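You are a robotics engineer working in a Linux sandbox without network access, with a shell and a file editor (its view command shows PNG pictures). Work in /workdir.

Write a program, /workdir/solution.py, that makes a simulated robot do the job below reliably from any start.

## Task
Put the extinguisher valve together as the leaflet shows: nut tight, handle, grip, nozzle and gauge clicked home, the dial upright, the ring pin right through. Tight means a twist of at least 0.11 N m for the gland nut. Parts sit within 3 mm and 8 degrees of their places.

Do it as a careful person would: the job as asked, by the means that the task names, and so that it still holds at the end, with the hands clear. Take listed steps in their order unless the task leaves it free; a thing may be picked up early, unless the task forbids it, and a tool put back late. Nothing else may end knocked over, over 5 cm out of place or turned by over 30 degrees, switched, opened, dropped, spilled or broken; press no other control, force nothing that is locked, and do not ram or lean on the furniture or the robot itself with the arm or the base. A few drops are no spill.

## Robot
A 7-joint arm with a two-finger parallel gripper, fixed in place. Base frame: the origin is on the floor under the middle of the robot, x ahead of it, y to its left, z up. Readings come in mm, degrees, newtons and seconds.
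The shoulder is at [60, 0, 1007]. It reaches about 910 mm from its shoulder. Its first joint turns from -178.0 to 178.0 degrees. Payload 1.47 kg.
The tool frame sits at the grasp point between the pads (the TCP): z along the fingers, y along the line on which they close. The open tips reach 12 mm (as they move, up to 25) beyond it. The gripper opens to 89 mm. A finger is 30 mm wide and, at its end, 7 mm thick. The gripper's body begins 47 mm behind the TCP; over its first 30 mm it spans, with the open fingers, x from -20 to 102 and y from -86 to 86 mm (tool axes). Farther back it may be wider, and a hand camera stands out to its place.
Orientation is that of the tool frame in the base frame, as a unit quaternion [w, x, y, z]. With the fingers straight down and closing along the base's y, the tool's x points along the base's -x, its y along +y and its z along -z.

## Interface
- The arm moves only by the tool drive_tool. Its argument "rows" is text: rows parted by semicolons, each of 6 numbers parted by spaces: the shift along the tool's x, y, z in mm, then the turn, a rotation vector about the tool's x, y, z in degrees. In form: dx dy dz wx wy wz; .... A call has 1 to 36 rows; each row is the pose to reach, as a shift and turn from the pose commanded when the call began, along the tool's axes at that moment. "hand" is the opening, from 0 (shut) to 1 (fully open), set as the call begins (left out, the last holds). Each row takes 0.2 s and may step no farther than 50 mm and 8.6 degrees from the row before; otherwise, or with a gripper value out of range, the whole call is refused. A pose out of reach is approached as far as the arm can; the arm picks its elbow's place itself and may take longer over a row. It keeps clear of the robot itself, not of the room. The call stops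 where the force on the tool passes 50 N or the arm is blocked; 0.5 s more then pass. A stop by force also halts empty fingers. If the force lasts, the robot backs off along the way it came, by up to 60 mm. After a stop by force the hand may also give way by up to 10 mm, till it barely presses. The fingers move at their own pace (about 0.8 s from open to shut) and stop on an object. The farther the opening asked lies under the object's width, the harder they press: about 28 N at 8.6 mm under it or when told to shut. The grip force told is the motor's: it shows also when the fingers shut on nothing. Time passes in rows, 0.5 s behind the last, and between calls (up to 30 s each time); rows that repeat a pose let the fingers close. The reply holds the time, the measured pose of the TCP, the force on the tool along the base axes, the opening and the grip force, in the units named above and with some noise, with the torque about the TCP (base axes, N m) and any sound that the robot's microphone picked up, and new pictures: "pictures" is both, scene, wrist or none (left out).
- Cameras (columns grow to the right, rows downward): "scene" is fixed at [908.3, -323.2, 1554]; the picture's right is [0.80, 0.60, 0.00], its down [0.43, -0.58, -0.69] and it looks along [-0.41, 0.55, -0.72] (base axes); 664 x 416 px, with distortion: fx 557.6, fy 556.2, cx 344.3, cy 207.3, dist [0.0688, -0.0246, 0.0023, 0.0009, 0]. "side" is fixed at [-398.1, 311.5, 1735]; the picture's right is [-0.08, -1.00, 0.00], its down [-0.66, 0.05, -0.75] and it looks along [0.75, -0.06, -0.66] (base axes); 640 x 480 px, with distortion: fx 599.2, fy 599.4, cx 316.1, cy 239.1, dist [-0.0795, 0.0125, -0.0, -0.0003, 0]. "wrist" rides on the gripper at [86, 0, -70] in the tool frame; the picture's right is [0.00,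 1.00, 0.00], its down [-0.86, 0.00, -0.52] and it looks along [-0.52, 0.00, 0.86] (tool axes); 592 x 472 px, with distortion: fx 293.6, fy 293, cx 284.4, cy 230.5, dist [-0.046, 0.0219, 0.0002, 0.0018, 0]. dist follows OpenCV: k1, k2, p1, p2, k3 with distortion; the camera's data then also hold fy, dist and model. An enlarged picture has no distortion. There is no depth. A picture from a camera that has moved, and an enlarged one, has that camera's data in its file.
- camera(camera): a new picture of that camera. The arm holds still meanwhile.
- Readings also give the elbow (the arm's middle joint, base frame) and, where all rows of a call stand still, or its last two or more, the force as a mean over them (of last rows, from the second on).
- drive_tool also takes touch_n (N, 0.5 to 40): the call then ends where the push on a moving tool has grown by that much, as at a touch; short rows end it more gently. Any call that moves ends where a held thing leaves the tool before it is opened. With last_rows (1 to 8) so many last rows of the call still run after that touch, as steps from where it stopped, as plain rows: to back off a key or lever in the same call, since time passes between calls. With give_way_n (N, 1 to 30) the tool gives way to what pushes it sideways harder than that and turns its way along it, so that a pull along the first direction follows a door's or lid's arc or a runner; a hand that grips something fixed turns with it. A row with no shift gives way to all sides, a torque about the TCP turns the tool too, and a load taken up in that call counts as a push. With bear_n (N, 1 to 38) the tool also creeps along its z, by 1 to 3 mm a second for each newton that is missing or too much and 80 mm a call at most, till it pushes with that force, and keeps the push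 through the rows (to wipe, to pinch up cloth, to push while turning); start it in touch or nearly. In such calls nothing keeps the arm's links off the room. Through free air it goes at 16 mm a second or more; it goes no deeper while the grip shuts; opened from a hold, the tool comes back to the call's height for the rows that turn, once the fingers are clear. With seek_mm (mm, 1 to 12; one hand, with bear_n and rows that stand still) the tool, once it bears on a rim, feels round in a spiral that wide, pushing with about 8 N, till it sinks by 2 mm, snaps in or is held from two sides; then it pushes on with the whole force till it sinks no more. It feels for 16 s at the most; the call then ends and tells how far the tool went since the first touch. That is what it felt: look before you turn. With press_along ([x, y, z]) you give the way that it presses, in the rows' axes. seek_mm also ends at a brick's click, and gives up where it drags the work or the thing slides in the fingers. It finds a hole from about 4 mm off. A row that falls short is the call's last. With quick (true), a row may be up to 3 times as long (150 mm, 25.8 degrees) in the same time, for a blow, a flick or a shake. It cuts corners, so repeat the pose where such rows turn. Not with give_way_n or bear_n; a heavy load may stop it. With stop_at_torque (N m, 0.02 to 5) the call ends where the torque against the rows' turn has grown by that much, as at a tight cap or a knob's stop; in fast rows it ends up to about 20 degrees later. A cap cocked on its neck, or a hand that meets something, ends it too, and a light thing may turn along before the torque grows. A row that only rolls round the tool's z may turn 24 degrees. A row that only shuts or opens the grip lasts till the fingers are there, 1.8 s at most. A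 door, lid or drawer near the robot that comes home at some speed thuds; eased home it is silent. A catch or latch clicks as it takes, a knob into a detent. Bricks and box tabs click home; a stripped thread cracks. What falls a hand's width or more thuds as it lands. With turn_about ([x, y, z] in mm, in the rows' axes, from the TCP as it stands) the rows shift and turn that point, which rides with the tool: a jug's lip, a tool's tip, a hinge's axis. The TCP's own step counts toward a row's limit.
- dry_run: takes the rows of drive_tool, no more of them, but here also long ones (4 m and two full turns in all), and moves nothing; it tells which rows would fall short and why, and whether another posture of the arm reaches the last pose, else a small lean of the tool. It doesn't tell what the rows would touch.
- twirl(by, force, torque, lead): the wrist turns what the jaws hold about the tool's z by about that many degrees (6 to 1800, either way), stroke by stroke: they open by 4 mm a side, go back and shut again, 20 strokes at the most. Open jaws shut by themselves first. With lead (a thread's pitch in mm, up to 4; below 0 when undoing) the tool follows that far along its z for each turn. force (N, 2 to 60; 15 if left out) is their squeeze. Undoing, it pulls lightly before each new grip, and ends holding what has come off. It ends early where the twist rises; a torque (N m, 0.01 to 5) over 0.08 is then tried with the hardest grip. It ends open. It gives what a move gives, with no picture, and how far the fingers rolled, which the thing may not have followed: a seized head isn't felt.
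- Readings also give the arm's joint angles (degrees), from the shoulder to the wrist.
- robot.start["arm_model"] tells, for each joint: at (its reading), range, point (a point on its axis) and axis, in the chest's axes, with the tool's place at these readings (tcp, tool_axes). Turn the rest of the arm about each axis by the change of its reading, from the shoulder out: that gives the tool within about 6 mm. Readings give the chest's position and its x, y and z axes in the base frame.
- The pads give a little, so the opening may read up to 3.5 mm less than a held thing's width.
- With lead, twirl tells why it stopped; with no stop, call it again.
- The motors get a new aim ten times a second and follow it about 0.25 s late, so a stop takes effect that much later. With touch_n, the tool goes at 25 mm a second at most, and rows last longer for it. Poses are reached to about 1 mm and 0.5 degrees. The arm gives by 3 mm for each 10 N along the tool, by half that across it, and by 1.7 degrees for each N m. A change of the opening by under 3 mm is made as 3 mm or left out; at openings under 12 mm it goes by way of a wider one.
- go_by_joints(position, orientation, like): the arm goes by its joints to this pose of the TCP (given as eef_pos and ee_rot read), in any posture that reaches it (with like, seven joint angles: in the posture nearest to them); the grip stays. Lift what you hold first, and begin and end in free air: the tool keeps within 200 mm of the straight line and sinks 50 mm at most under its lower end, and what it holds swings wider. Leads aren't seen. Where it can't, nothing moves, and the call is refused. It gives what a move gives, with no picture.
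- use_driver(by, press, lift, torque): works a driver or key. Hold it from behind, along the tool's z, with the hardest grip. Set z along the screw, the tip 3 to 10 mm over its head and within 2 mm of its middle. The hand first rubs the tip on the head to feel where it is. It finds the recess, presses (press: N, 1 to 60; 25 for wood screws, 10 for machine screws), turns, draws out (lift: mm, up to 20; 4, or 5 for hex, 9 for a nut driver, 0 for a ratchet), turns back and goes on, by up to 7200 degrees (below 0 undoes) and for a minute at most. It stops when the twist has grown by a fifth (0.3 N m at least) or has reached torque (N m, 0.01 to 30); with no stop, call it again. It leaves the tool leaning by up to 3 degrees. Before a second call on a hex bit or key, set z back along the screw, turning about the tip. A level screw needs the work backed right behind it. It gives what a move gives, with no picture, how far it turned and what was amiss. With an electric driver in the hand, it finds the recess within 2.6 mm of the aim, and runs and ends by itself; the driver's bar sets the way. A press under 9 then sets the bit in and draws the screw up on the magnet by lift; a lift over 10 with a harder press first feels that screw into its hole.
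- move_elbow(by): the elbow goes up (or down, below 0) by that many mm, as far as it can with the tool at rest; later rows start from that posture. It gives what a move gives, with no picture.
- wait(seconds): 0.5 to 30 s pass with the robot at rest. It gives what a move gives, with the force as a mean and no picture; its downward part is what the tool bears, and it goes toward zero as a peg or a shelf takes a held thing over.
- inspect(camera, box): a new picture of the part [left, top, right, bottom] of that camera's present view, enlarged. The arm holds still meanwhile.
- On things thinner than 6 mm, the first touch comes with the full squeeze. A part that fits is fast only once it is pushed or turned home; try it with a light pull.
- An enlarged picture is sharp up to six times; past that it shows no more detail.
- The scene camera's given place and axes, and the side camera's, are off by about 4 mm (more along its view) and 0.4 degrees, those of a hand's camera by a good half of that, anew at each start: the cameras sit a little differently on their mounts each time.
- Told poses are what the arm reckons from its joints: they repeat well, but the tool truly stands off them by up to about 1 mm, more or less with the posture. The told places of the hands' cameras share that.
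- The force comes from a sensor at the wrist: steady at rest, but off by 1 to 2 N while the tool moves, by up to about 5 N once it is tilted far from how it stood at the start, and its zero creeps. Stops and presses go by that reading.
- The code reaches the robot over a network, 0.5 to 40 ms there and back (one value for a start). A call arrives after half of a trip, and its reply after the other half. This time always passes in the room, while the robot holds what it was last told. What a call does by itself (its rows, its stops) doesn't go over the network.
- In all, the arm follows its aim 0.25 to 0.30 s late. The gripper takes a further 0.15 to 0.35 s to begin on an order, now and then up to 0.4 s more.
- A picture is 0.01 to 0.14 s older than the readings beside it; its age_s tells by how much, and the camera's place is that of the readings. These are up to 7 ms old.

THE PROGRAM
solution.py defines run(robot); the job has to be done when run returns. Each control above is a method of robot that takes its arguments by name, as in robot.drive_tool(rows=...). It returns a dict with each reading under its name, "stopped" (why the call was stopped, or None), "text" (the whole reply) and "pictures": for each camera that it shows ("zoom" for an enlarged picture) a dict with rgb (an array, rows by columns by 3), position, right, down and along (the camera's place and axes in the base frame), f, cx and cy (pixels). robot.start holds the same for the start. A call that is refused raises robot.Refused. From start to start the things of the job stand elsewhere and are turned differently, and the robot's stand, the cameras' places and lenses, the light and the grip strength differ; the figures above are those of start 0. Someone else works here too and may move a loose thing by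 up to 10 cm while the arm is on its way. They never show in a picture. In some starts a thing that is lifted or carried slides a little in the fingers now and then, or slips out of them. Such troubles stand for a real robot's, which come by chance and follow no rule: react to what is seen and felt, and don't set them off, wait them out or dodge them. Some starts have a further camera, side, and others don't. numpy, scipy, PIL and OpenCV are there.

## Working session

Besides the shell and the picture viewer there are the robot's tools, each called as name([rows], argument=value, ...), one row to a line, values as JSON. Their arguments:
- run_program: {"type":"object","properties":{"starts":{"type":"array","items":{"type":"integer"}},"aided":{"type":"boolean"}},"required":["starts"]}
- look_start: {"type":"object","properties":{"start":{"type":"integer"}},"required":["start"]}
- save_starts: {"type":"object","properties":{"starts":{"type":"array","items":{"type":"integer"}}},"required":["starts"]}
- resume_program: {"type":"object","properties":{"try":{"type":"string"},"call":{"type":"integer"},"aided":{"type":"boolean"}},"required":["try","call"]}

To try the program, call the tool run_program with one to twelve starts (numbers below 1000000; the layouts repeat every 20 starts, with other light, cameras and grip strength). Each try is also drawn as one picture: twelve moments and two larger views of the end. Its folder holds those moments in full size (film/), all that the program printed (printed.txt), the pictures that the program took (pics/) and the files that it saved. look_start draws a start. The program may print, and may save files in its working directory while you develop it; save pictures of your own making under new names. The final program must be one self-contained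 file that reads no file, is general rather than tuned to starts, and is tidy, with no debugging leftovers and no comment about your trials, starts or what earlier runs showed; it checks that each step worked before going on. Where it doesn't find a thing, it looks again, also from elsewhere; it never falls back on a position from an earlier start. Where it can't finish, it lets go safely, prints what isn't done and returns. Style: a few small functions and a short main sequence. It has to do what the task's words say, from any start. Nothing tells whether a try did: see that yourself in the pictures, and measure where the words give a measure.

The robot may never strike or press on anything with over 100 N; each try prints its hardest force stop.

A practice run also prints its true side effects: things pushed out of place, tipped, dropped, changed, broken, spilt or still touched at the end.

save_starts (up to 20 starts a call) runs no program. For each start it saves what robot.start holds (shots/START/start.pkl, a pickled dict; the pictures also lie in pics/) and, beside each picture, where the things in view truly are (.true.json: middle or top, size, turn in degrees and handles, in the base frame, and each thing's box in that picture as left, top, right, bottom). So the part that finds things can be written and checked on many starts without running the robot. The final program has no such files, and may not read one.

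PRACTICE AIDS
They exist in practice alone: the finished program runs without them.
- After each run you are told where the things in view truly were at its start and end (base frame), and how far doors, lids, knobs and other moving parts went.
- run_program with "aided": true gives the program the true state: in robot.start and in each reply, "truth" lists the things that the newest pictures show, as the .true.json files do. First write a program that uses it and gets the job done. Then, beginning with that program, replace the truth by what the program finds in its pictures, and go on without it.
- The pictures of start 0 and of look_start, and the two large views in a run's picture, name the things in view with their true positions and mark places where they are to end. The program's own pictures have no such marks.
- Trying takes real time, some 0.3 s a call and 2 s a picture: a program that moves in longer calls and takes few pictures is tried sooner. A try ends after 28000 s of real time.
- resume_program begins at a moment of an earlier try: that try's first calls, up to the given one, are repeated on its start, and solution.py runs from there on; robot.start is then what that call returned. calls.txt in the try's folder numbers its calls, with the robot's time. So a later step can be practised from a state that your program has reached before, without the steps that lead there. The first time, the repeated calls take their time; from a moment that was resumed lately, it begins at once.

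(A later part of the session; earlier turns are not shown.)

```bash
cd /workdir; cat src/7_*.py src/8_*.py
```

```text
# ---------------------------------------------------------------- finding the things

WORK_PLACE = grid(range(-345, 440, 3), range(-230, 210, 3))


def sight_valve(cell, view):
    """Placements of the valve's jig at the blue patches of a picture, as (score, pose)."""
    mask = cv2.morphologyEx((view.colours()[0] > .5).astype(np.uint8), cv2.MORPH_CLOSE, np.ones((5, 5)))
    _, _, sizes, centres = cv2.connectedComponentsWithStats(mask)
    found = []
    for size, centre in zip(sizes[1:, 4], centres[1:]):
        spot = view.on_plane(centre, cell.table + 10) - 10 * Z
        area = size * (norm(spot - view.eye) / view.f) ** 2 / max(.2, unit(view.eye - spot)[2])
        if 1500 < area < 20000 and norm((spot - cell.chain.shoulder)[:2]) < 1000:
            facing = [S for S in spins(10) if S[:3, 1] @ (spot - cell.chain.shoulder) > 0]
            found += search(BODY, facing, spot + grid(*[range(-24, 25, 3)] * 2), [view], 4, 1)
    return found


def valve_sightings(cell):
    """Likely poses of the valve: from the fixed cameras first, then from the wrist on a round over the bench."""
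    fixed = [View(picture) for name, picture in cell.robot.start["pictures"].items() if name != "wrist"]
    rounds = ([cell.look((cell.chain.shoulder + 520 * heading(a)) * [1, 1, 0] + cell.table * Z, 600, 0, 65, 500)]
              for a in (15, -35, 65, -80, 110))
    for views in chain([fixed], rounds):
        found = sorted((f for view in views for f in sight_valve(cell, view)), key=lambda f: -f[0])
        yield from (T for score, T in found[:2] if score > .55)


def find_valve(cell):
    """Find the valve body, and measure on it how the wrist camera sits on its mount."""
    for T in valve_sightings(cell):
        cell.fixtures = [(BODY, T), (LEAFLET, T @ shift(150 * Y))]
        views = [cell.look(apply(T, 45 * Z), 110, 0, 70, 320)]
        pixels = views[0].rgb.reshape(-1, 3)
        cell.wood = views[0].wood = np.median(pixels[pixels[:, 0] > 1.2 * pixels[:, 2]], 0)
        turns = [pose(T[:3, :3]) @ turn(Z, a) for a in range(-12, 13, 3)]
        T = search(BODY, turns, T[:3, 3] + grid(*[range(-20, 21, 2)] * 2), views, 2.5, 1)[0][1]
        ways = [(-75, 45, 230), *((0, 78, 210, roll) for roll in (0, 90, 180, 270)), (75, 45, 230), (0, 42, 220)]
        views += [cell.look(apply(T, 50 * Z), 80, *way) for way in ways]
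        T, score = fit(BODY, T, views, (6, 6, 10, .02, .02, 4), mount_play=(3, 3, 5, .4, .4, .4),
                       reaches=(6, 5, 4, 3, 2.5, 2, 1.5, 1.2, .8, .6, .5))
        if score > .35:
            cell.valve, cell.mount = T, inv(views[0].told) @ views[0].T
            cell.fixtures = [(BODY, T), (LEAFLET, T @ shift(150 * Y))]
            return
    raise Lost("the valve body was not found")


def survey(cell, side):
    """Pictures of the whole work place, from two directions."""
    tiles = apply(cell.valve, grid((-200, 30, 260), (-105, 80)))
    return cell.screened([cell.look(tile, 150, side + k, 58, 400) for k in (-35, 35) for tile in tiles])


def coloured(views, colour, points):
    """For each point, the share of the pictures that show the colour there."""
    votes, count = np.zeros(len(points)), np.zeros(len(points))
    for view in views:
        seen = view.read(view.clear, points)
        votes += seen * view.read(view.evidence(5)[BINS + COLOURS.index(colour)], points) / 100
        count += seen
    return votes / np.maximum(count, 1)


def find_fixtures(cell, views):
    """The leaflet, the parts' holder and the outline of the bench."""
    area, facing = apply(cell.valve, WORK_PLACE), pose(cell.valve[:3, :3])
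    spots = apply(cell.valve, grid(range(-150, 151, 5), range(125, 230, 4)))
    spots = spots[(coloured(views, "bright", spots + apply(facing, (0, 4, 9))) > .5)
                  & (coloured(views, "wood", spots - apply(facing, 9 * Y)) > .5)]
    leaflet = search(LEAFLET, [facing @ turn(Z, a) for a in np.arange(-21, 21, 1.2)], spots, views, 4, 1)
    spots = area[coloured(views, "dark", area + 18 * Z) > .5]
    spots = spots[np.mean([coloured(views, "dark", spots + 18 * Z + 48 * d) for d in around(Z, 12)], 0) > .75]
    holder = search(HOLDER, spins(3, 180), spots, views, 3.5, 1)
    if leaflet and leaflet[0][0] > .45:
        cell.fixtures[1] = LEAFLET, leaflet[0][1]
    if holder and holder[0][0] > .45:
        cell.fixtures[2:] = [(HOLDER, fit(HOLDER, holder[0][1], views, (4, 4, .2, 0, 0, 3), reaches=(4, 3, 2, 1.5, 1))[0])]
    cell.outline = ConvexHull(area[coloured(views, "wood", area) > .9][:, :2]).equations


def floor_spots(cell):
    """Points of the work place, each at the height of what is there to lie on."""
    spots = apply(cell.valve, WORK_PLACE)
    spots = spots[cell.on_bench(spots, -10)]
    for shape, T in cell.fixtures:
        covered = shape.contains(apply(inv(T), spots + 6 * Z))
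        if shape is LEAFLET:
            spots = spots[~covered]
        else:
            spots[covered, 2] += 17.8 if shape is HOLDER else 9.8
    return spots


@dataclass(eq=False)
class Sighting:
    part: Part
    pose: np.ndarray
    rest: int
    score: float
    doubt: float            # how unusual it is to lie like that
    lean: float             # how unusual it is to lean there

    @property
    def middle(self):
        return apply(self.pose, self.part.shape.middle)

    def overlaps(self, other):
        return clearance(self.part.shape, self.pose, [(other.part.shape, other.pose)], 0) < -1.5 or norm(self.middle - other.middle) < 8


def ranked(sightings):
    return sorted((f for f in sightings if f.score > .4), key=lambda f: -f.score)


def refine(cell, sighting, views, slack, loose=False):
    """The sighting fitted closely and rated. A loose fit lets the part lean."""
    play = (3, 3, 3, 6, 6, 6) if loose else (3, 3, .6, 0, 0, 8)
    T, score = matched(sighting.part.shape, sighting.pose, views, play, cell.fixtures[2:], slack=slack)
    return replace(sighting, pose=T, score=score - sighting.doubt - sighting.lean * loose)


def trials(cell, part, views, floor):
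    """The ways in which a part may lie, as (number of the rest, pose, spots where its colour shows)."""
    sockets = [s for shape, T in cell.fixtures if shape is HOLDER and part.sunk for s in apply(T, SOCKETS)]
    for socket in sockets:
        if norm((floor - socket)[:, :2]).min(initial=9) < 5:
            yield 0, SAME, socket + grid((-2, 0, 2), (-2, 0, 2), part.sunk)
    for number, rest in enumerate(part.rests):
        colour, landmark = part.landmark(rest)
        yield number, rest, floor[coloured(views, colour, floor + landmark) > .5]


def sightings(cell, part, views, slack, floor, enough):
    """Distinct likely placements of a part, best first. Rarer rests are tried only while none scores `enough`."""
    found = []
    for number, rest, spots in trials(cell, part, views, floor):
        for score, T in search(part.shape, part.placements(rest, max(16, int(part.shape.radius))), spots, views, slack):
            borne = cell.on_bench(apply(T, [part.shape.middle]), 4)[0]
            if score > .4 and borne and (rest is SAME or clearance(part.shape, T, cell.fixtures, 0) > -4.5):
                perched = rest is not SAME and bottom(part.shape, T) > cell.table + 5
                doubt, lean = .03 * min(number, 2) + .08 * perched, .04 if rest is SAME else .15
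                found.append(refine(cell, Sighting(part, T, number, score, doubt, lean), views, slack))
        if any(f.score > enough for f in found):
            break
    found = ranked(found + [refine(cell, f, views, slack, True) for f in ranked(found)[:2]])
    return [f for i, f in enumerate(found) if not any(f.overlaps(better) for better in found[:i])]


def recognise(cell, views, slack, floor, wanted=None):
    """Sightings of all loose things, best first. One that shares its place with another loses by it."""
    found = []
    for part in [BONNET, *(p for p in cell.parts[::-1] if not p.home)]:
        found += sightings(cell, part, views, slack, floor, 1 if part is wanted else .7)
        for f in found:
            if f.part is part and f.score > .75 and not wanted and part is not BONNET:
                floor = floor[~part.shape.contains(apply(inv(f.pose), floor * [1, 1, 0] + f.middle * Z))]
    rivals = [max((g.score for g in found if g is not f and g.overlaps(f)), default=0) for f in found]
    return ranked(replace(f, score=f.score - .2 * ramp(rival - f.score, -.1, .2)) for f, rival in zip(found, rivals))


def take_stock(cell, side):
    """Survey the bench and note where each thing is most likely to be."""
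    views = survey(cell, side)
    find_fixtures(cell, views)
    found = recognise(cell, views, 3, floor_spots(cell))
    cell.strangers = [(BONNET.shape, f.pose) for f in found if f.part is BONNET and f.score > .6]
    for part in cell.parts:
        if not part.home:
            part.guesses = [f.pose for f in found if f.part is part][:3]
            if part.pose is None or any(f.part is part and f.score > .7 for f in found):
                part.pose = next(iter(part.guesses), None)


def examine(cell, part, T, least=.55):
    """Look closely at where the part should be, and take over its exact pose if it is there."""
    middle, radius = apply(T, part.shape.middle), part.shape.radius
    views = [cell.look(middle, 1.15 * radius + 22, side, 52, 190 + radius, subject=part) for side in (-50, 50)]
    cell.fixtures[2:] = [(HOLDER, fit(HOLDER, U, views, (1, 1, .1, 0, 0, .5), cell.things()[3:])[0]) for _, U in cell.fixtures[2:]]
    floor = floor_spots(cell)
    floor = floor[norm((floor - middle)[:, :2]) < radius + 20]
    found = [f for f in recognise(cell, cell.screened(views), 2.4, floor, part) if f.part is part and f.score > least]
    if found:
        part.pose, part.rest = found[0].pose, found[0].rest
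    return bool(found)


def locate(cell, part):
    """Find the part exactly; if it is not where it was last seen, survey the bench again from other sides."""
    if part.pose is not None and examine(cell, part, part.pose):
        return
    for side, least in ((0, .52), (40, .48), (-40, .44)):
        part.pose = None
        take_stock(cell, side)
        if any(examine(cell, part, guess, least) for guess in part.guesses):
            return
    part.pose = None
    raise Lost(f"the {part.name} was not found")


# ---------------------------------------------------------------- choosing holds

MARGIN = 9      # how much wider than a part the fingers open


@dataclass(eq=False)
class Plan:
    """One hold, with the part's pose and the arm's posture where it is taken and where it is brought."""
    cost: float
    group: Holds
    grasp: np.ndarray
    poses: list
    postures: list
    seating: bool


class Site:
    """How easily each of a part's holds can be had while the part is at some pose."""

    def __init__(self, cell, part, T, overrun=(0, 0, 0)):
        self.cell, self.part, self.overrun, self.rated = cell, part, overrun, {}
        self.floor = min(cell.table, bottom(part.shape, T))
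        self.poses = np.array([T @ S for S in part.symmetries])
        goals = np.array([self.poses @ group.grasp for group in part.holds])
        self.strain, self.postures = np.full(goals.shape[:2], np.inf), np.zeros((*goals.shape[:2], 7))
        downward = goals[..., 2, 2] < .1
        if downward.any():
            self.postures[downward], self.strain[downward] = cell.chain.postures(goals[downward], cell.table)

    def rate(self, number):
        """Costs of a group's holds for each of the part's equivalent poses."""
        if number not in self.rated:
            group, strain = self.part.holds[number], self.strain[number]
            costs = self.rated[number] = np.full((len(strain), len(group.costs)), np.inf)
            for i in np.argsort(strain):
                T = self.poses[i] @ group.grasp
                moves = group.shifts @ T[:3, :3].T + self.overrun
                low = bottom(hand_shape(group.width), T) + moves[:, 2] - self.floor
                if strain[i] < costs.min() + 1 and low.max() > 0:
                    gaps = clearances(hand_shape(group.width, MARGIN), T, moves, self.cell.things(self.part), 8)
                    crowding = 4 * ramp(low, 3, 0) + 5 * ramp(gaps, 3, .3) + ramp(gaps, 8, 3)
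                    costs[i] = np.where((low > 0) & (gaps > .3), strain[i] + crowding, np.inf)
        return self.rated[number]


def best_hold(here, there, seating):
    """The cheapest Plan that takes the part from one site to the other, or None."""
    groups, best = here.part.holds, None
    bounds = here.strain.min(1) + there.strain.min(1) + [g.costs.min() if g.seats or not seating else np.inf for g in groups]
    for n in np.argsort(bounds):
        if bounds[n] >= (best.cost if best else np.inf):
            break
        costs = groups[n].costs + here.rate(n).min(0) + there.rate(n).min(0)
        k = costs.argmin()
        if costs[k] < (best.cost if best else np.inf):
            ends = [(site, site.rate(n)[:, k].argmin()) for site in (here, there)]
            best = Plan(costs[k], groups[n], groups[n].grasp @ shift(groups[n].shifts[k]),
                        [site.poses[i] for site, i in ends], [site.postures[n, i] for site, i in ends], seating)
    return best


def free_spots(cell, part):
    """Places on the bench to set the part down at: the roomiest within easy reach first."""
    spots = apply(cell.valve, grid(range(-260, 281, 20), range(-180, 141, 20)))
    spots = spots[cell.on_bench(spots, part.shape.radius + 12)]
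    clouds = [apply(T, shape.cloud[::4]) for shape, T in cell.things(part)]
    room = np.min([norm(spots[:, None, :2] - cloud[:, :2]).min(1) for cloud in clouds], 0) - part.shape.radius
    cost = ((norm((spots - cell.chain.shoulder)[:, :2]) - 520) / 110) ** 2 + 4 * ramp(room, 80, 0)
    floor, chosen = floor_spots(cell), []
    for i in np.argsort(cost):
        level = floor[norm(floor - spots[i]).argmin()]
        if room[i] > 5 and norm(level - spots[i]) < 4 and all(norm(spots[i] - other) > 90 for other in chosen):
            chosen.append(spots[i])
    return chosen[:2]


def stood(part, T, spot):
    """The pose, turned like T, in which the part stands on a spot."""
    return shift(spot - apply(T, part.shape.middle) * [1, 1, 0] - bottom(part.shape, T) * Z) @ T


def cheapest(site, goals):
    """The best Plan from a site to one of the goals, its cost including the way on from there; or None."""
    plans = [(best_hold(site, goal, onward == 0), onward) for goal, onward in goals]
    return min((replace(p, cost=p.cost + onward) for p, onward in plans if p), key=lambda p: p.cost, default=None)


def best_stopover(cell, part, here, seat):
    """A Plan that sets the part down so that it can be taken better; or None."""
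    spots, known = free_spots(cell, part), [(seat, 0)]
    for T in part.stopovers:
        sites = [Site(cell, part, stood(part, U, spot)) for spot, U in product(spots, part.placements(T, 12))]
        onward = [cheapest(site, known) for site in sites]
        goals = sorted(((site, 3 + (p.cost if p else 30)) for site, p in zip(sites, onward)), key=lambda g: g[1])
        plan = cheapest(here, goals)
        if plan:
            return plan
        known += goals[:4]


def choose_plan(cell, part):
    """Straight to the seat if that is handy, else by way of the bench; or None. A dial has to be read from above first."""
    here, seat = Site(cell, part, part.pose), Site(cell, part, cell.valve @ part.seat, 1.5 * part.clicks * cell.way(part))
    plans = [best_hold(here, seat, True)] if part.name != "gauge" or part.pose[2, 2] > .9 else [None]
    if not plans[0] or plans[0].cost > 9:
        plans.append(best_stopover(cell, part, here, seat))
    return min(filter(None, plans), key=lambda p: p.cost, default=None)
```

```bash
cd /workdir; cat src/9_*.py; cat dev/x_log.py dev/x_note.py; cat dev/build.sh
```

```text
# ---------------------------------------------------------------- handling

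def go_near(cell, T, q, offset):
    """Travel to the pose that lies by an offset beside T, in the posture akin to q."""
    near = shift(offset) @ T
    postures, reached = cell.chain.solve([near], q)
    if not reached[0]:
        raise Trouble("the way to a hold is out of reach")
    cell.travel(near, postures[0], touch_n=8)


def take(cell, part):
    """Grip the part as planned, after a last look, and lift it."""
    plan, width = part.plan, part.plan.group.width
    T = plan.poses[0] @ plan.grasp
    cell.fingers(width + MARGIN)
    go_near(cell, T, plan.postures[0], -45 * T[:3, 2])
    view = cell.picture(apply(plan.poses[0], part.shape.middle), part.shape.radius + 15)
    starts = [shift(d) @ plan.poses[0] for d in (0 * Z, *2.5 * around(Z, 4))]
    seen, score = best_match(part.shape, starts, [view], (1.2, 1.2, .5, .3, .3, 1.5), cell.things(part))
    note("pregrasp", part, seen, score, plan.poses[0])
    if score < .42:
        raise Trouble(f"the {part.name} is no longer where it was")
    T = seen @ plan.grasp
    cell.home_in(T @ shift(-30 * Z))
    if cell.advance(T[:3, 2], 30, touch_n=4) > 3:
        raise Trouble(f"the fingers met something at the {part.name}")
    cell.fingers(0)
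    if not max(2, width - 3.5) < cell.opening < width + 2.5:
        cell.fingers(width + MARGIN)
        raise Trouble(f"the {part.name} was not gripped properly")
    cell.held, cell.in_hand = part, inv(plan.grasp @ nudge(twist(inv(T) @ cell.T) * [1, 0, 1, 0, 1, 0]))
    cell.advance(Z, 25)


def let_go(cell):
    """Open the fingers a little and draw them back."""
    cell.held.pose, cell.held = cell.carried, None
    cell.line(cell.T, opening=cell.opening + MARGIN)
    cell.advance(cell.T[:3, 2], -40)


def measure_hold(cell, view):
    """Find how the held part sits between the pads now: it may have slid on the way. False if it is not made out."""
    part, pads = cell.held, cell.T @ shift(15 * Z)
    T, score = matched(part.shape, cell.carried, [view], (1.5, .4, 1.5, .5, 1.5, .5), cell.things(), pads)
    note("inhand", part, T, score, cell.carried)
    cell.in_hand = inv(cell.T) @ T
    return score > .42


def set_down(cell, goal, posture):
    """Put the held part on the bench or into the holder, in that pose."""
    shape = cell.held.shape
    go_near(cell, goal @ inv(cell.in_hand), posture, 22 * Z)
    measure_hold(cell, cell.picture(apply(cell.carried, shape.middle), shape.radius + 15))
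    cell.home_in(shift(20 * Z) @ goal @ inv(cell.in_hand))
    if cell.advance(-Z, 22, touch_n=2.5) > 7:
        raise Trouble(f"the {cell.held.name} met something as it was set down")
    let_go(cell)


def hemmed_in(cell, part):
    return bottom(part.shape, part.pose) < cell.table + 3 and clearance(part.shape, part.pose, cell.things(part)) < 10


def draw_clear(cell, part):
    """Draw a part towards free room, with the shut finger tips on its top."""
    note("DRAG")
    top, hand, ways = foremost(part.shape, part.pose, Z), hand_shape(0), 25 * around(Z, 16)
    room = clearances(part.shape, part.pose, ways, cell.things(part), 25) - 25 * ~cell.on_bench(top + 2 * ways, 20)
    way = ways[np.argmax(room - ways @ unit(top - cell.chain.shoulder) / 10)]
    turns = [turn(np.cross(top - cell.chain.shoulder, Z), lean) @ turn(X, 180) @ S for lean in (0, 20, 40) for S in spins(30)]
    goals = [shift(top - foremost(hand, R, -Z)) @ R for R in turns]
    postures, strain = cell.chain.postures(goals, cell.table)
    best = np.argmin(strain - [clearance(hand, T, cell.things(part), 10) for T in goals])
    cell.fingers(0)
    go_near(cell, goals[best], postures[best], 20 * Z)
    cell.advance(-Z, 24, touch_n=2)
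    cell.line(shift(way - 2 * Z) @ cell.aim, 3)
    cell.advance(Z, 30)
    part.pose = shift(way) @ part.pose


def put_back(cell, part):
    """Set the held part down the way it was taken up; if that was from the holder, on a free spot of the bench."""
    T = part.plan.poses[0]
    if bottom(part.shape, T) > cell.table + 2:
        T = next((stood(part, T, spot) for spot in free_spots(cell, part)), T)
    set_down(cell, T, part.plan.postures[0])


def recover(cell):
    """Put back what is held, and get the hand clear of everything."""
    with suppress(Trouble):
        if cell.held:
            put_back(cell, cell.held)
    with suppress(Trouble):
        if cell.held:
            cell.advance(-Z, cell.lowest(cell.T), touch_n=3)
            let_go(cell)
        elif min(cell.gap(cell.T, 15), cell.lowest(cell.T)) < 15:
            cell.line(cell.T @ shift(-35 * Z), 15, 1)


# ---------------------------------------------------------------- assembling

def valve_seen(cell, view):
    """Where a picture shows the valve; the arm and the camera are a little off in each posture."""
    return fit(BODY, cell.valve, [view], (1.3, 1.3, 1.3, .2, .2, .3), cell.things()[1:] + cell.moving(cell.T)[1:])[0]


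def line_up(cell, part, way):
    """Line the held part up before its seat by sight. Returns its pose at the seat."""
    before, goal = shift(-part.lead * way), part.plan.poses[1]
    cell.line(before @ goal @ inv(cell.in_hand), 15, 1)
    view = cell.picture((apply(cell.carried, part.shape.middle) + apply(cell.valve, 70 * Z)) / 2, 70)
    seen = measure_hold(cell, view)
    goal = valve_seen(cell, view) @ inv(cell.valve) @ goal
    note("host", None, goal, 0, part.plan.poses[1])
    if not seen or clearance(hand_shape(round(cell.opening)), goal @ inv(cell.in_hand), cell.things(), 1) < -.5:
        raise Trouble(f"the {part.name} has slid too far in the fingers")
    cell.home_in(before @ goal @ inv(cell.in_hand))
    return goal


def slide_in(cell, part, goal, way):
    """Move the held part to its seat, feeling for the opening where it catches, and click it in.

    Feeling round would turn the nozzle in the fingers, so that one is eased over its chamfer instead.
    """
    def left():
        return (goal - cell.carried)[:3, 3] @ way

    idle, cell.clicked = cell.force, False
    for again in range(3):
        if again and part.name == "nozzle":
            cell.press(way, left() - part.entered + 1, 8, idle)
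        elif again:
            cell.seek(way)
        cell.advance(way, max(0, left() + 6), touch_n=part.touch)
        note("left %.1f" % left())
        if left() < part.entered:
            if part.clicks:
                cell.press(way, left() + 3, 40, idle)
                note("pressed %.1f" % left())
            if cell.clicked or part.name != "grip":     # a grip that has not clicked would tip off
                return True
            break
    cell.advance(way, left() - part.lead)
    return False


def insert(cell, part):
    way = cell.way(part)
    go_near(cell, part.plan.poses[1] @ inv(cell.in_hand), part.plan.postures[1], -part.lead * way)
    if not any(slide_in(cell, part, line_up(cell, part, way), way) for _ in range(2)):
        raise Trouble(f"the {part.name} did not go in")
    part.placed = True
    let_go(cell)
    return cell.clicked


def push_home(cell, part):
    """Press on the back of a placed part with the finger tips. True if it clicks or is felt to be all the way in."""
    way, goal, opening = cell.way(part), part.plan.poses[1], max(0, part.plan.group.width - 10)
    hand = pose((goal @ part.plan.grasp)[:3, :3])
    leading_edge = apply(hand, (np.clip(150 * way @ hand[:3, 0], -15, 15), 0, tip_reach(opening)))
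    T = shift(apply(goal, part.shape.cloud[:, 2].max() * Z) - leading_edge) @ hand
    cell.fingers(opening)
    go_near(cell, T, part.plan.postures[1], -20 * way)
    cell.home_in(shift(-20 * way) @ T)
    idle, cell.clicked = cell.force, False
    left = cell.advance(way, 20, touch_n=4)
    note("tips at %.1f" % left)
    force = cell.press(way, left + 3 * part.clicks, 43 if part.clicks else 8, idle)
    left = (T - cell.T)[:3, 3] @ way
    cell.advance(way, -15)
    return cell.clicked or left < 1.5 and (force > 30 or not part.clicks)


def tighten(cell):
    """Grip the placed nut from above and screw it down until the twist rises."""
    goals = [cell.valve @ shift((98 + tip_reach(27)) * Z) @ turn(X, 180) @ S for S in spins(30)]
    postures, strain = cell.chain.postures(goals, cell.table)
    best = np.argmin(strain + (postures[:, 6] / 150) ** 2)
    cell.fingers(38)
    go_near(cell, goals[best], postures[best], 35 * Z)
    cell.home_in(shift(30 * Z) @ goals[best])
    if cell.advance(-Z, 30, touch_n=4) > 3:
        raise Trouble("the fingers met something at the nut")
    tight = any("torque" in str(cell.call("twirl", by=720, force=20, torque=.2, lead=1.5)["stopped"]) for _ in range(3))
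    cell.aim = cell.T
    cell.advance(Z, 45)
    return tight


def check_seat(cell, part):
    """Look whether the part is at its seat at all, and whether it is right home there."""
    way, hidden = cell.way(part), part.settles > 20
    home = part.pose = shift(part.settles * way) @ part.plan.poses[1]
    middle = apply(home, part.shape.middle)
    views = [cell.look(middle, part.shape.radius + 40, *side, 220) for side in ([(0, 88)] if hidden else [(-50, 35), (50, 35)])]
    for view in views:
        view.T = cell.valve @ inv(valve_seen(cell, view)) @ view.T
    starts = [shift(-out * way) @ home for out in ((0,) if hidden else (0, 4, 8))]
    T, score = best_match(part.shape, starts, views, (2, 2, 2, 3, 3, 3), [] if hidden else cell.things(part))
    note("final", part, T, score, home)
    off = max(norm(apply(T, part.shape.middle) - middle), norm(twist(inv(home) @ T)[3:]) / 2.5)
    fast = part.secured or not (part.clicks or part.name == "gland nut")
    part.placed = score > (.52 if hidden else .45)
    part.home = part.placed and fast and off < (4.5 if part.clicks else 2.5)
    part.pose = home if part.home else T if part.placed else None


def advance_part(cell, part):
    """Bring the part one stage nearer to being home."""
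    if part.placed:
        part.secured = tighten(cell) if part.name == "gland nut" else push_home(cell, part)
    else:
        locate(cell, part)
        part.plan, part.secured = choose_plan(cell, part), False
        if not part.plan or part.plan.cost > 15 and hemmed_in(cell, part):
            return draw_clear(cell, part)
        note("plan", part)
        take(cell, part)
        if not part.plan.seating:
            return set_down(cell, part.plan.poses[1], part.plan.postures[1])
        part.secured = insert(cell, part)
    check_seat(cell, part)


def install(cell, part):
    """Work on one part until it is home, putting right what goes wrong."""
    troubles = 0
    for _ in range(18):
        try:
            if part.pose is None and part.plan and part.plan.seating:
                check_seat(cell, part)
            if part.home:
                return
            advance_part(cell, part)
        except Lost:
            raise
        except Trouble as trouble:
            print(f"{trouble}; trying again")
            recover(cell)
            troubles += 1
            if part.plan:
                part.plan.group.costs = part.plan.group.costs + 1
            if troubles % 3 == 0 and not part.placed:
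                take_stock(cell, 25 * (-1) ** troubles)
    raise Lost(f"the {part.name} could not be fitted")


def run(robot):
    cell = Cell(robot)
    parked = cell.T, cell.q
    try:
        find_valve(cell)
        take_stock(cell, 0)
        for part in cell.parts:
            install(cell, part)
        for part in cell.parts[3:-1]:       # see that the later steps have loosened nothing
            check_seat(cell, part)
            install(cell, part)
    except Trouble as trouble:
        print(f"Stopped: {trouble}. Not done: {', '.join(p.name for p in cell.parts if not p.home)}.")
        recover(cell)
    with suppress(Trouble):
        cell.travel(*parked)

import pickle, time
np.set_printoptions(precision=2, suppress=True, linewidth=200)
LOG = open('log.txt', 'w')
def log(*a): LOG.write(' '.join(map(str, a)) + '\n'); LOG.flush()
TRUTH, PICS, T0 = {}, [], time.time()
KNOWN = ('stopped', 'text', 'time_s', 'eef_pos', 'ee_rot', 'force', 'torque', 'gripper_width', 'grip_force', 'joint angles', 'elbow', 'chest position', 'chest axes', 'truth', 'pictures', "heard", "joints allow a turn about the tool's z of", "mean force")
_call = Arm.call
NCALL, HELD = [0], []
def _logged(self, control, **k):
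    try: r = _call(self, control, **k); NCALL[0] += 1
    except Trouble as e:
        log("  REFUSED %d" % NCALL[0], e, "from q", self.q, {a: np.round(b, 2) for a, b in k.items() if a != "rows"}); raise
    for t in r.get("truth", []): TRUTH[t["name"] + (str([round(c / 20) for c in t["centre"][:2]]) if t["name"].startswith("tap") else "")] = t
    if "gripper_width" in r:
        V = getattr(self, "valve", SAME)
        extra = ""
        with suppress(IndexError, AttributeError):
            part = self.held or [p for p in self.parts if not p.home][0]; t = truth_of(part); c = np.array(t["centre"])
            extra = "| %s %s/%s" % (apply(inv(V), c).round(0), t.get("tilt", 0), t.get("yaw"))
            if self.held: extra += " tool %s" % apply(inv(self.T), c).round(1); HELD.append((NCALL[0], part.name, self.T, c, t.get("tilt", 0), t.get("yaw"), self.opening)); pickle.dump(HELD, open("held.pkl", "wb"))
        log("    %d [%s] t=%.1f r=%d" % (NCALL[0], control[:5], r["time_s"], time.time() - T0), apply(inv(V), r["eef_pos"]).round(1), "w", r["gripper_width"], "F", (V[:3, :3].T @ self.force).round(1), extra, r.get("heard", ""), (r["stopped"] or "")[:60], [(k, r[k]) for k in r if k not in KNOWN and not k.startswith("stopped")] or "")
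    elif control == "inspect":
        p = dict(r["pictures"]["zoom"]); ok, p["rgb"] = cv2.imencode(".png", p["rgb"])
        pickle.dump(dict(picture=p, hand=self.T, opening=self.opening, camera=k["camera"], mount=self.mount, q=self.q, truth=r.get("truth"), valve=getattr(self, "valve", None)), open("v_%03d.pkl" % len(PICS), "wb"))
        log("    %d [picture %d]" % (NCALL[0], len(PICS))); PICS.append(1)
    return r
Arm.call = _logged
def truth_of(part):
    return [v for k, v in TRUTH.items() if part.name.split()[-1] in k and not k.startswith('tap')][0]
NOTES = []
def note(what, part=None, T=None, score=0, before=None):
    cell = CELL[0]
    if what == "plan":
        p = part; pl = p.plan
        return log("PLAN", p.name, "rest", p.rest, "SEAT" if pl.seating else "STOPOVER", "%.1f" % pl.cost, "w", pl.group.width, "tilts", [int(angle((U @ pl.grasp)[:3, 2], -Z)) for U in pl.poses], "at", apply(inv(cell.valve), apply(p.pose, p.shape.middle)).round(0), "call", NCALL[0])
    if T is None: return log("  " + what, "clicked" * cell.clicked, "call", NCALL[0])
    V = pose(cell.valve[:3, :3]); mid = part.shape.middle if part else 70 * Z
    d = apply(T, mid) - apply(before, mid); s = "  %s %s p%d %.2f moved %s turn %s" % (what, part.name.split()[-1] if part else "", len(PICS) - 1, score, apply(inv(V), d).round(1), twist(inv(before) @ T)[3:].round(1))
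    t = None
    if part and TRUTH:
        with suppress(IndexError):
            t = truth_of(part); e = np.array(t["centre"]) - apply(T, mid); s += " err %s tilt %s/%.0f" % (apply(inv(V), e).round(1), t.get("tilt"), angle(T[:3, 2], Z))
    log(s)
    names = {id(BODY): "BODY", id(LEAFLET): "LEAFLET", id(HOLDER): "HOLDER", id(BONNET.shape): "BONNET", **{id(p.shape): i for i, p in enumerate(cell.parts)}}
    pic = len(PICS) - 1
    if what == "inhand" and EXTRA: fixed_pictures(cell, (apply(T, mid) + apply(cell.valve, 70 * Z)) / 2 if norm(apply(T, mid) - apply(cell.valve, 70 * Z)) < 120 else apply(T, mid), 70)
    NOTES.append(dict(what=what, part=part and cell.parts.index(part), T=T, before=before, score=score, pic=pic, truth=t, hand=cell.T, wood=cell.wood, valve=cell.valve, things=[(names[id(s)], U) for s, U in cell.things(part)]))
    pickle.dump(NOTES, open("notes.pkl", "wb"))
CELL, EXTRA = [], True
def fixed_pictures(cell, point, radius, tag=None):
    for camera, lens in cell.robot.start["pictures"].items():
        if camera == "wrist": continue
        local = apply(inv(told_pose(lens)), point); size = np.array(lens["rgb"].shape[1::-1])
        half = size * np.clip(lens["f"] * radius / max(local[2], 1) / size[1], 1 / 12, .49)
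        middle = np.clip([lens["cx"], lens["cy"]] + lens["f"] * local[:2] / max(local[2], 1), half, size - half)
        if tag: log(tag, camera, len(PICS))
        cell.call("inspect", camera=camera, box=[int(v) for v in np.r_[middle - half, middle + half]])
_stock = take_stock
def take_stock(cell, side):
    first = cell.outline is None
    _stock(cell, side)
    if EXTRA and first: fixed_pictures(cell, apply(cell.valve, 50 * Z), 80, "CALIB")
def save(cell, tag):
    pickle.dump(dict(valve=cell.valve, mount=cell.mount, lenses={k: dict(v, rgb=v['rgb'].shape) for k, v in cell.robot.start['pictures'].items()}, wood=cell.wood, outline=cell.outline, fixtures=[T for _, T in cell.fixtures], strangers=[T for _, T in cell.strangers],
        parts=[(p.pose, p.rest, p.home, p.placed, p.plan and dict(vars(p.plan), group=p.holds.index(p.plan.group))) for p in cell.parts], start={k: v for k, v in cell.start.items() if k != "pictures"}, held=cell.parts.index(cell.held) if cell.held else None, in_hand=cell.in_hand, aim=cell.aim), open("c_%d.pkl" % NCALL[0], "wb"))
    log("CHECKPOINT", tag, NCALL[0])
def restore(robot, path):
    I = pickle.load(open(path, "rb")); now = robot.start; robot.start = dict(I["start"], **{k: v for k, v in now.items() if k != "pictures"}); robot.start["pictures"] = {}
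    NCALL[0] = int(path.split("_")[-1][:-4])
    cell = Cell(robot); cell.start = I["start"]
    for k in "valve wood outline in_hand aim".split(): setattr(cell, k, I[k])
    cell.mount = I["mount"] if "mount" in I else I["mounts"]["wrist"]
    robot.start["pictures"] = {k: dict(v, rgb=np.zeros(v["rgb"], np.uint8)) for k, v in I["lenses"].items()}
    cell.fixtures = list(zip((BODY, LEAFLET, HOLDER), I["fixtures"])); cell.strangers = [(BONNET.shape, T) for T in I["strangers"]]
    for p, (p.pose, p.rest, p.home, p.placed, pl) in zip(cell.parts, I["parts"]):
        p.plan = pl and Plan(**dict(pl, group=p.holds[min(pl["group"], len(p.holds) - 1)])); p.secured = p.home
    cell.held = None if I["held"] is None else cell.parts[I["held"]]
    return cell
_init = Cell.__init__
def _cell(self, robot): CELL.append(self); self.start = robot.start; _init(self, robot)
Cell.__init__ = _cell
_advance = advance_part
def advance_part(cell, part): save(cell, part.name); _advance(cell, part)
_print = print
def print(*a): log("PRINT", *a, "call", NCALL[0]); _print(*a)
_run = run
def run(robot):
    import traceback, resource
    try: _run(robot)
    except Exception: log("CRASH", traceback.format_exc()[-900:])
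    log("END calls", NCALL[0], "real %d s" % (time.time() - T0), "cpu %d s" % time.process_time(), "rss", resource.getrusage(0).ru_maxrss // 1000, "home", "".join("01"[int(p.home)] for p in CELL[0].parts))
#!/bin/bash
# usage: build.sh [extra dev files...]  -> solution.py ; dev/lib.py is the importable copy without extras
cd /workdir; cat src/*.py > dev/lib.py; cat dev/lib.py "$@" > solution.py; python3 -m py_compile solution.py
```

```bash
cd /workdir; python3 dev/odd.py 27 2>&1 | cut -c1-220 | head -150
```

```text
== 027_start1
  inhand stem p32 0.65 moved [-0.2 -0.9 0.2] turn [-0. -0.9 0.] err [0.1 2.5 0.4] tilt 1/1
  left 10.8 call 103 stem
  final nut p44 0.90 moved [-0. 0.1 4.1] turn [0.2 0. -0.] err [0.2 1.5 1.8] tilt 0/0
  left 9.7 call 209 handle
  pregrasp grip p63 0.90 moved [-0. 0.2 0.1] turn [-0. 0. 0.] err [0.1 0.3 2.5] tilt 0/0
  inhand grip p67 0.84 moved [-0.1 0.2 0.9] turn [0. 0.5 -0.1] err [-1.3 0.4 4.3] tilt 3/0
  PRINT the grip did not go in call 287
  inhand grip p70 0.93 moved [-0.2 0.1 1.] turn [-0. 0.5 0.1] err [0.4 1. 4.] tilt 3/0
  left 3.8 call 343 grip
  PRINT the grip did not go in call 360
  pregrasp grip p87 0.94 moved [1.1 2.2 -0.] turn [-0. 0. 0.8] err [0.6 0.5 0.5] tilt 0/0
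  PRINT the grip slipped out of the fingers call 486
  final grip p113 0.28 moved [-0.1 0. -0.2] turn [0. 1.2 0.7] err [-143.4 -86.9 -123.5] tilt 0/1
  left 8.1 call 538 grip
  PRINT the way to a hold is out of reach call 764
  PRINT the way to a hold is out of reach call 770
  PLAN grip rest 0 SEAT 7.1 w 27.8 tilts [15, 15] at [-174. -85. 8.] call 875
  PRINT the grip slipped out of the fingers call 884
  final grip p206 0.27 moved [0.2 0.2 -0.6] turn [0.3 1.1 0.4] err [-143. -80.7 -117.1] tilt 90/1
  PLAN grip rest 2 STOPOVER 9.6 w 15.8 tilts [0, 48] at [-173. -82. 13.] call 919
  PRINT Stopped: the grip could not be fitted. Not done: grip, ring pin, gauge, nozzle. call 1409
  END calls 1411 real 1911 s cpu 191 s rss 224 home 11110000
== 027_start7
  final nut p44 0.88 moved [-0.1 -0. 4.1] turn [-0.1 -0.2 -0.] err [-0.3 0.8 1.2] tilt 0/0
  inhand grip p67 0.66 moved [1.1 -0. 0.7] turn [-0. -0. 0.] err [-0.6 0. 9.3] tilt 9/0
  PRINT the grip did not go in call 276
  inhand grip p70 0.66 moved [-0.2 0. 1.1] turn [0. 0.6 -0.1] err [-0.8 -0.4 8.6] tilt 9/1
  left 6.8 call 388 gauge
  PLAN nozzle rest 0 STOPOVER 8.8 w 55.2 tilts [4, 4] at [238. -83. 9.] call 416
  left 7.0 call 463 nozzle
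  left 6.5 call 469 nozzle
  END calls 514 real 753 s cpu 90 s rss 193 home 11111111
== 027_start12
  DRAG call 57
  PLAN spring rest 1 STOPOVER 14.6 w 14 tilts [0, 0] at [9. -72. 6.] call 73
  inhand spring p33 0.93 moved [0.1 0.1 -0.9] turn [-0. -0.2 0.] err [0.3 0.1 0.1] tilt 179/0
  final spring p36 0.72 moved [-0.7 -0.1 0.2] turn [-0.1 -0.1 -0.] err [0.2 0.8 25.4] tilt 179/0
  inhand stem p40 0.90 moved [0.1 -0. -0.5] turn [-0. 0.5 -0.] err [30.6 -87.1 -107.] tilt 0/1
  final nut p52 0.92 moved [0. 0. 4.1] turn [-0.1 -0.3 0.] err [0.1 1.4 1.3] tilt 0/0
  left 9.2 call 276 handle
  inhand grip p89 0.64 moved [0.3 0.3 0.5] turn [0. 0.2 -0.2] err [-0.2 -0.1 11.6] tilt 10/0
  left 4.2 call 335 grip
  PRINT the grip did not go in call 351
  inhand grip p92 0.63 moved [0.1 0.4 0.3] turn [0. 0.2 -0.2] err [0.5 -0.7 16.2] tilt 17/0
  left 6.6 call 463 gauge
  PLAN nozzle rest 0 STOPOVER 11.0 w 55.2 tilts [4, 4] at [229. -70. 9.] call 489
  left 5.1 call 533 nozzle
  END calls 574 real 909 s cpu 149 s rss 214 home 11111111
== 027_start13
  DRAG call 126
  DRAG call 142
  final nut p66 0.91 moved [0.1 -0. 4.3] turn [0.1 -0.1 -0.] err [-0.1 1.4 0.7] tilt 0/0
  pregrasp grip p85 0.02 moved [0. -0. 0.] turn [-0. -0. 0.] err [63. -16.3 -0.6] tilt 0/0
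  PRINT the grip is no longer where it was call 337
  inhand grip p92 0.61 moved [-1.1 0.2 2.4] turn [0. 0.6 -0.1] err [0.5 0.1 5.2] tilt 7/1
  PRINT the grip did not go in call 398
  inhand grip p95 0.60 moved [-0.2 0.1 0.7] turn [-0. 0.7 0.2] err [-0.7 1.6 5.4] tilt 6/1
  pregrasp grip p100 0.85 moved [-0.7 -0.5 0.] turn [0. -0. -0.2] err [1.5 2.5 -0.3] tilt 0/0
  PRINT the grip did not go in call 469
  final grip p129 0.79 moved [0.2 -1.2 0.4] turn [-3. -0.4 -1.2] err [-0.8 2.6 -1.1] tilt 0/3
  REFUSED 558 go_by_joints was refused: it found no way there; nothing moved from q [24.2 46.6 -12.6 42.1 -6. 84.8 54.7] {'position': array([579.32, 224
  left 42.3 call 570 pin
  PRINT Stopped: the gauge was not found. Not done: gauge, nozzle. call 700
  END calls 701 real 1236 s cpu 319 s rss 222 home 11111100
== 027_start14
  final nut p44 0.91 moved [0.1 0.1 4.1] turn [0. -0.1 -0.] err [0.1 0.1 1.1] tilt 0/0
  left 10.3 call 206 handle
  inhand grip p67 0.74 moved [-0. 0.1 0.7] turn [-0. 0.7 -0.1] err [0. 0.2 5.1] tilt 5/1
  PRINT the grip did not go in call 283
  inhand grip p70 0.72 moved [0. -0.6 3.] turn [-0. 1.8 0.2] err [0.9 -0.4 1.1] tilt 1/2
  pregrasp pin p83 0.81 moved [0. 2.3 -0.] turn [-0. 0. 0.1] err [0. -1.6 -0.7] tilt 4/0
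  PLAN gauge rest 0 SEAT 7.5 w 30 tilts [14, 79] at [160. 59. 19.] call 375
  REFUSED 388 go_by_joints was refused: it found no way there; nothing moved from q [12.8 2.1 3.8 117.7 59.6 75.2 -50.] {'position': array([359.26, 193.
  tips at 0.9 call 430
  left 5.9 call 476 nozzle
  END calls 518 real 725 s cpu 73 s rss 199 home 11111111
== 027_start18
  final nut p44 0.91 moved [-0. 0. 4.2] turn [-0. -0.1 0.] err [0.2 -0. 1.5] tilt 0/0
  inhand grip p67 0.60 moved [0.1 -0. 0.4] turn [-0. -0.4 0.] err [-0.4 -0.2 6.6] tilt 6/0
  PRINT the grip did not go in call 268
  inhand grip p70 0.43 moved [0.1 0. 0.9] turn [0. 0.2 -0.] err [0.1 -0.3 5.9] tilt 7/1
  PLAN grip rest 0 SEAT 7.8 w 27.8 tilts [44, 44] at [-169. -65. 7.] call 286
  PRINT the grip has slid too far in the fingers call 321
  PLAN grip rest 0 SEAT 8.8 w 27.8 tilts [44, 44] at [-169. -63. 8.] call 339
  PRINT the grip did not go in call 378
  PLAN grip rest 0 STOPOVER 8.4 w 27.8 tilts [15, 15] at [-169. -61. 7.] call 486
  PRINT no free way was found call 659
  left 6.3 call 699 gauge
  pregrasp nozzle p171 0.71 moved [2. 1.3 0.] turn [0. -0. -0.] err [-2. -1.1 1.2] tilt 0/0
  left 7.7 call 743 nozzle
  left 7.6 call 748 nozzle
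  PRINT the nozzle did not go in call 771
  inhand nozzle p178 0.97 moved [0.1 -0.1 0.4] turn [0. 0.1 0.] err [0.5 -1. 1.] tilt 4/0
  REFUSED 832 go_by_joints was refused: it found no way there; nothing moved from q [-49.1 -37.2 18.1 137.8 9.6 51.3 78.1] {'position': array([311.5 , 1
  pregrasp nozzle p215 0.42 moved [0.1 -0.1 -0.] turn [0. 0. 0.] err [-372.8 223.7 1.] tilt 0/86
  PRINT the nozzle was not gripped properly call 870
  PRINT the nozzle is no longer where it was call 949
  REFUSED 1022 go_by_joints was refused: it found no way there; nothing moved from q [-47.1 -37. 16.1 137.5 10.6 51.6 77.3] {'position': array([311.5 , 
  PRINT the nozzle was not gripped properly call 1065
  PLAN nozzle rest 0 SEAT 7.1 w 19.4 tilts [15, 17] at [137. -103. 27.] call 1142
  PRINT the nozzle is no longer where it was call 1146
  PLAN nozzle rest 0 SEAT 7.3 w 19.4 tilts [14, 4] at [153. -126. 27.] call 1230
  PRINT Stopped: the nozzle could not be fitted. Not done: nozzle. call 2321
  END calls 2322 real 3128 s cpu 533 s rss 234 home 11111110
```

```bash
cd /workdir; cat dev/snaps.py; cat dev/slides.py; cat dev/t21.py; ls runs | tr '\n' ' '
```

```text
import sys,re,glob,numpy as np,collections
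R=collections.defaultdict(list)
for d in sorted(sum([glob.glob('/workdir/runs/%03d_start*'%int(a)) for a in sys.argv[1:]],[])):
    F=[];name=None
    for l in open(d+'/log.txt'):
        m=re.match(r'    \d+ .*? w (\S+) F \[(.*?)\]',l)
        if l.startswith('PLAN'): name=l.split(' rest')[0].split()[-1]
        if m:
            F.append(np.abs(np.array(m[2].split(),float)).max())
            if 'snap' in l: R[name].append('%s:%.0f%s'%(d.split('start')[1],max(F[-2:]),'' if 'tool' in l or int(d.split('/')[-1][:3])<24 else 't'))
for k,v in R.items(): print(k,*v)
"""slides.py RUN: changes of the held part's true place in the tool frame"""
from tools import *
from lib import *
for d in sorted(glob.glob('/workdir/runs/%03d_start*'%int(sys.argv[1]))):
    if not os.path.exists(d+'/held.pkl'): continue
    H=pickle.load(open(d+'/held.pkl','rb')); ref=None
    for i,(n,name,T,c,tilt,yaw,w) in enumerate(H):
        p=apply(inv(T),c)
        if i==0 or H[i-1][1]!=name or n-H[i-1][0]>4: ref=p; continue
        if norm(p-ref)>2.2:
            print(d[-8:],n,name,'slid',(p-ref).round(1),'gravity',(-T[2,:3]).round(1),'at',p.round(0),'tilt',H[i-1][4],tilt,'w',H[i-1][6],w,'moved %.0f'%norm((T-H[i-1][2])[:3,3])); ref=p
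from t11 import *
for i in map(int,sys.argv[1:]):
    cell=stocked(i); o='%2d'%i
    for p in cell.parts:
        if p.name in ('grip','ring pin','gauge','nozzle'):
            here,seat=Site(cell,p,p.pose),Site(cell,p,cell.valve@p.seat,1.5*p.clicks*cell.way(p))
            pl=best_hold(here,seat,True); o+=' |%s %s'%(p.name[:3],desc(pl))
            if pl:
                H=hand_shape(pl.group.width); o+=' gap %.1f'%clearance(H,pl.poses[1]@pl.grasp,cell.things(p),9)
                if p.name=='grip': c=apply(pl.grasp,[(x,0,tip_reach(27.8)) for x in (-15,15)])[:,[0,2]]; o+=' tips %s'%c.round(0).astype(int).tolist()
        p.pose=cell.valve@shift(p.settles*p.way)@p.seat;p.home=True
    print(o,flush=True)
002_start1 003_start2 004_start2 005_start2 006_start2 007_start2 008_start2 009_start2 010_start2 011_start2 012_start2 013_start2 014_start0 015_start0 015_start1 015_start2 015_start3 015_start4 015_start5 015_start6 015_start7 015_start8 015_start9 016_start10 016_start11 016_start12 016_start13 016_start14 016_start15 016_start16 016_start17 016_start18 016_start19 017_start21 017_start23 017_start24 017_start27 017_start28 017_start32 017_start33 017_start34 017_start36 017_start39 018_start23 018_start24 018_start28 018_start33 018_start34 018_start36 019_start2 019_start5 020_start2 020_start5 021_start5 022_start0 022_start2 022_start5 022_start9 023_start0 023_start2 023_start5 024_start0 024_start13 024_start18 024_start2 024_start3 024_start5 025_start5 026_start5 027_start1 027_start12 027_start13 027_start14 027_start18 027_start7 
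```

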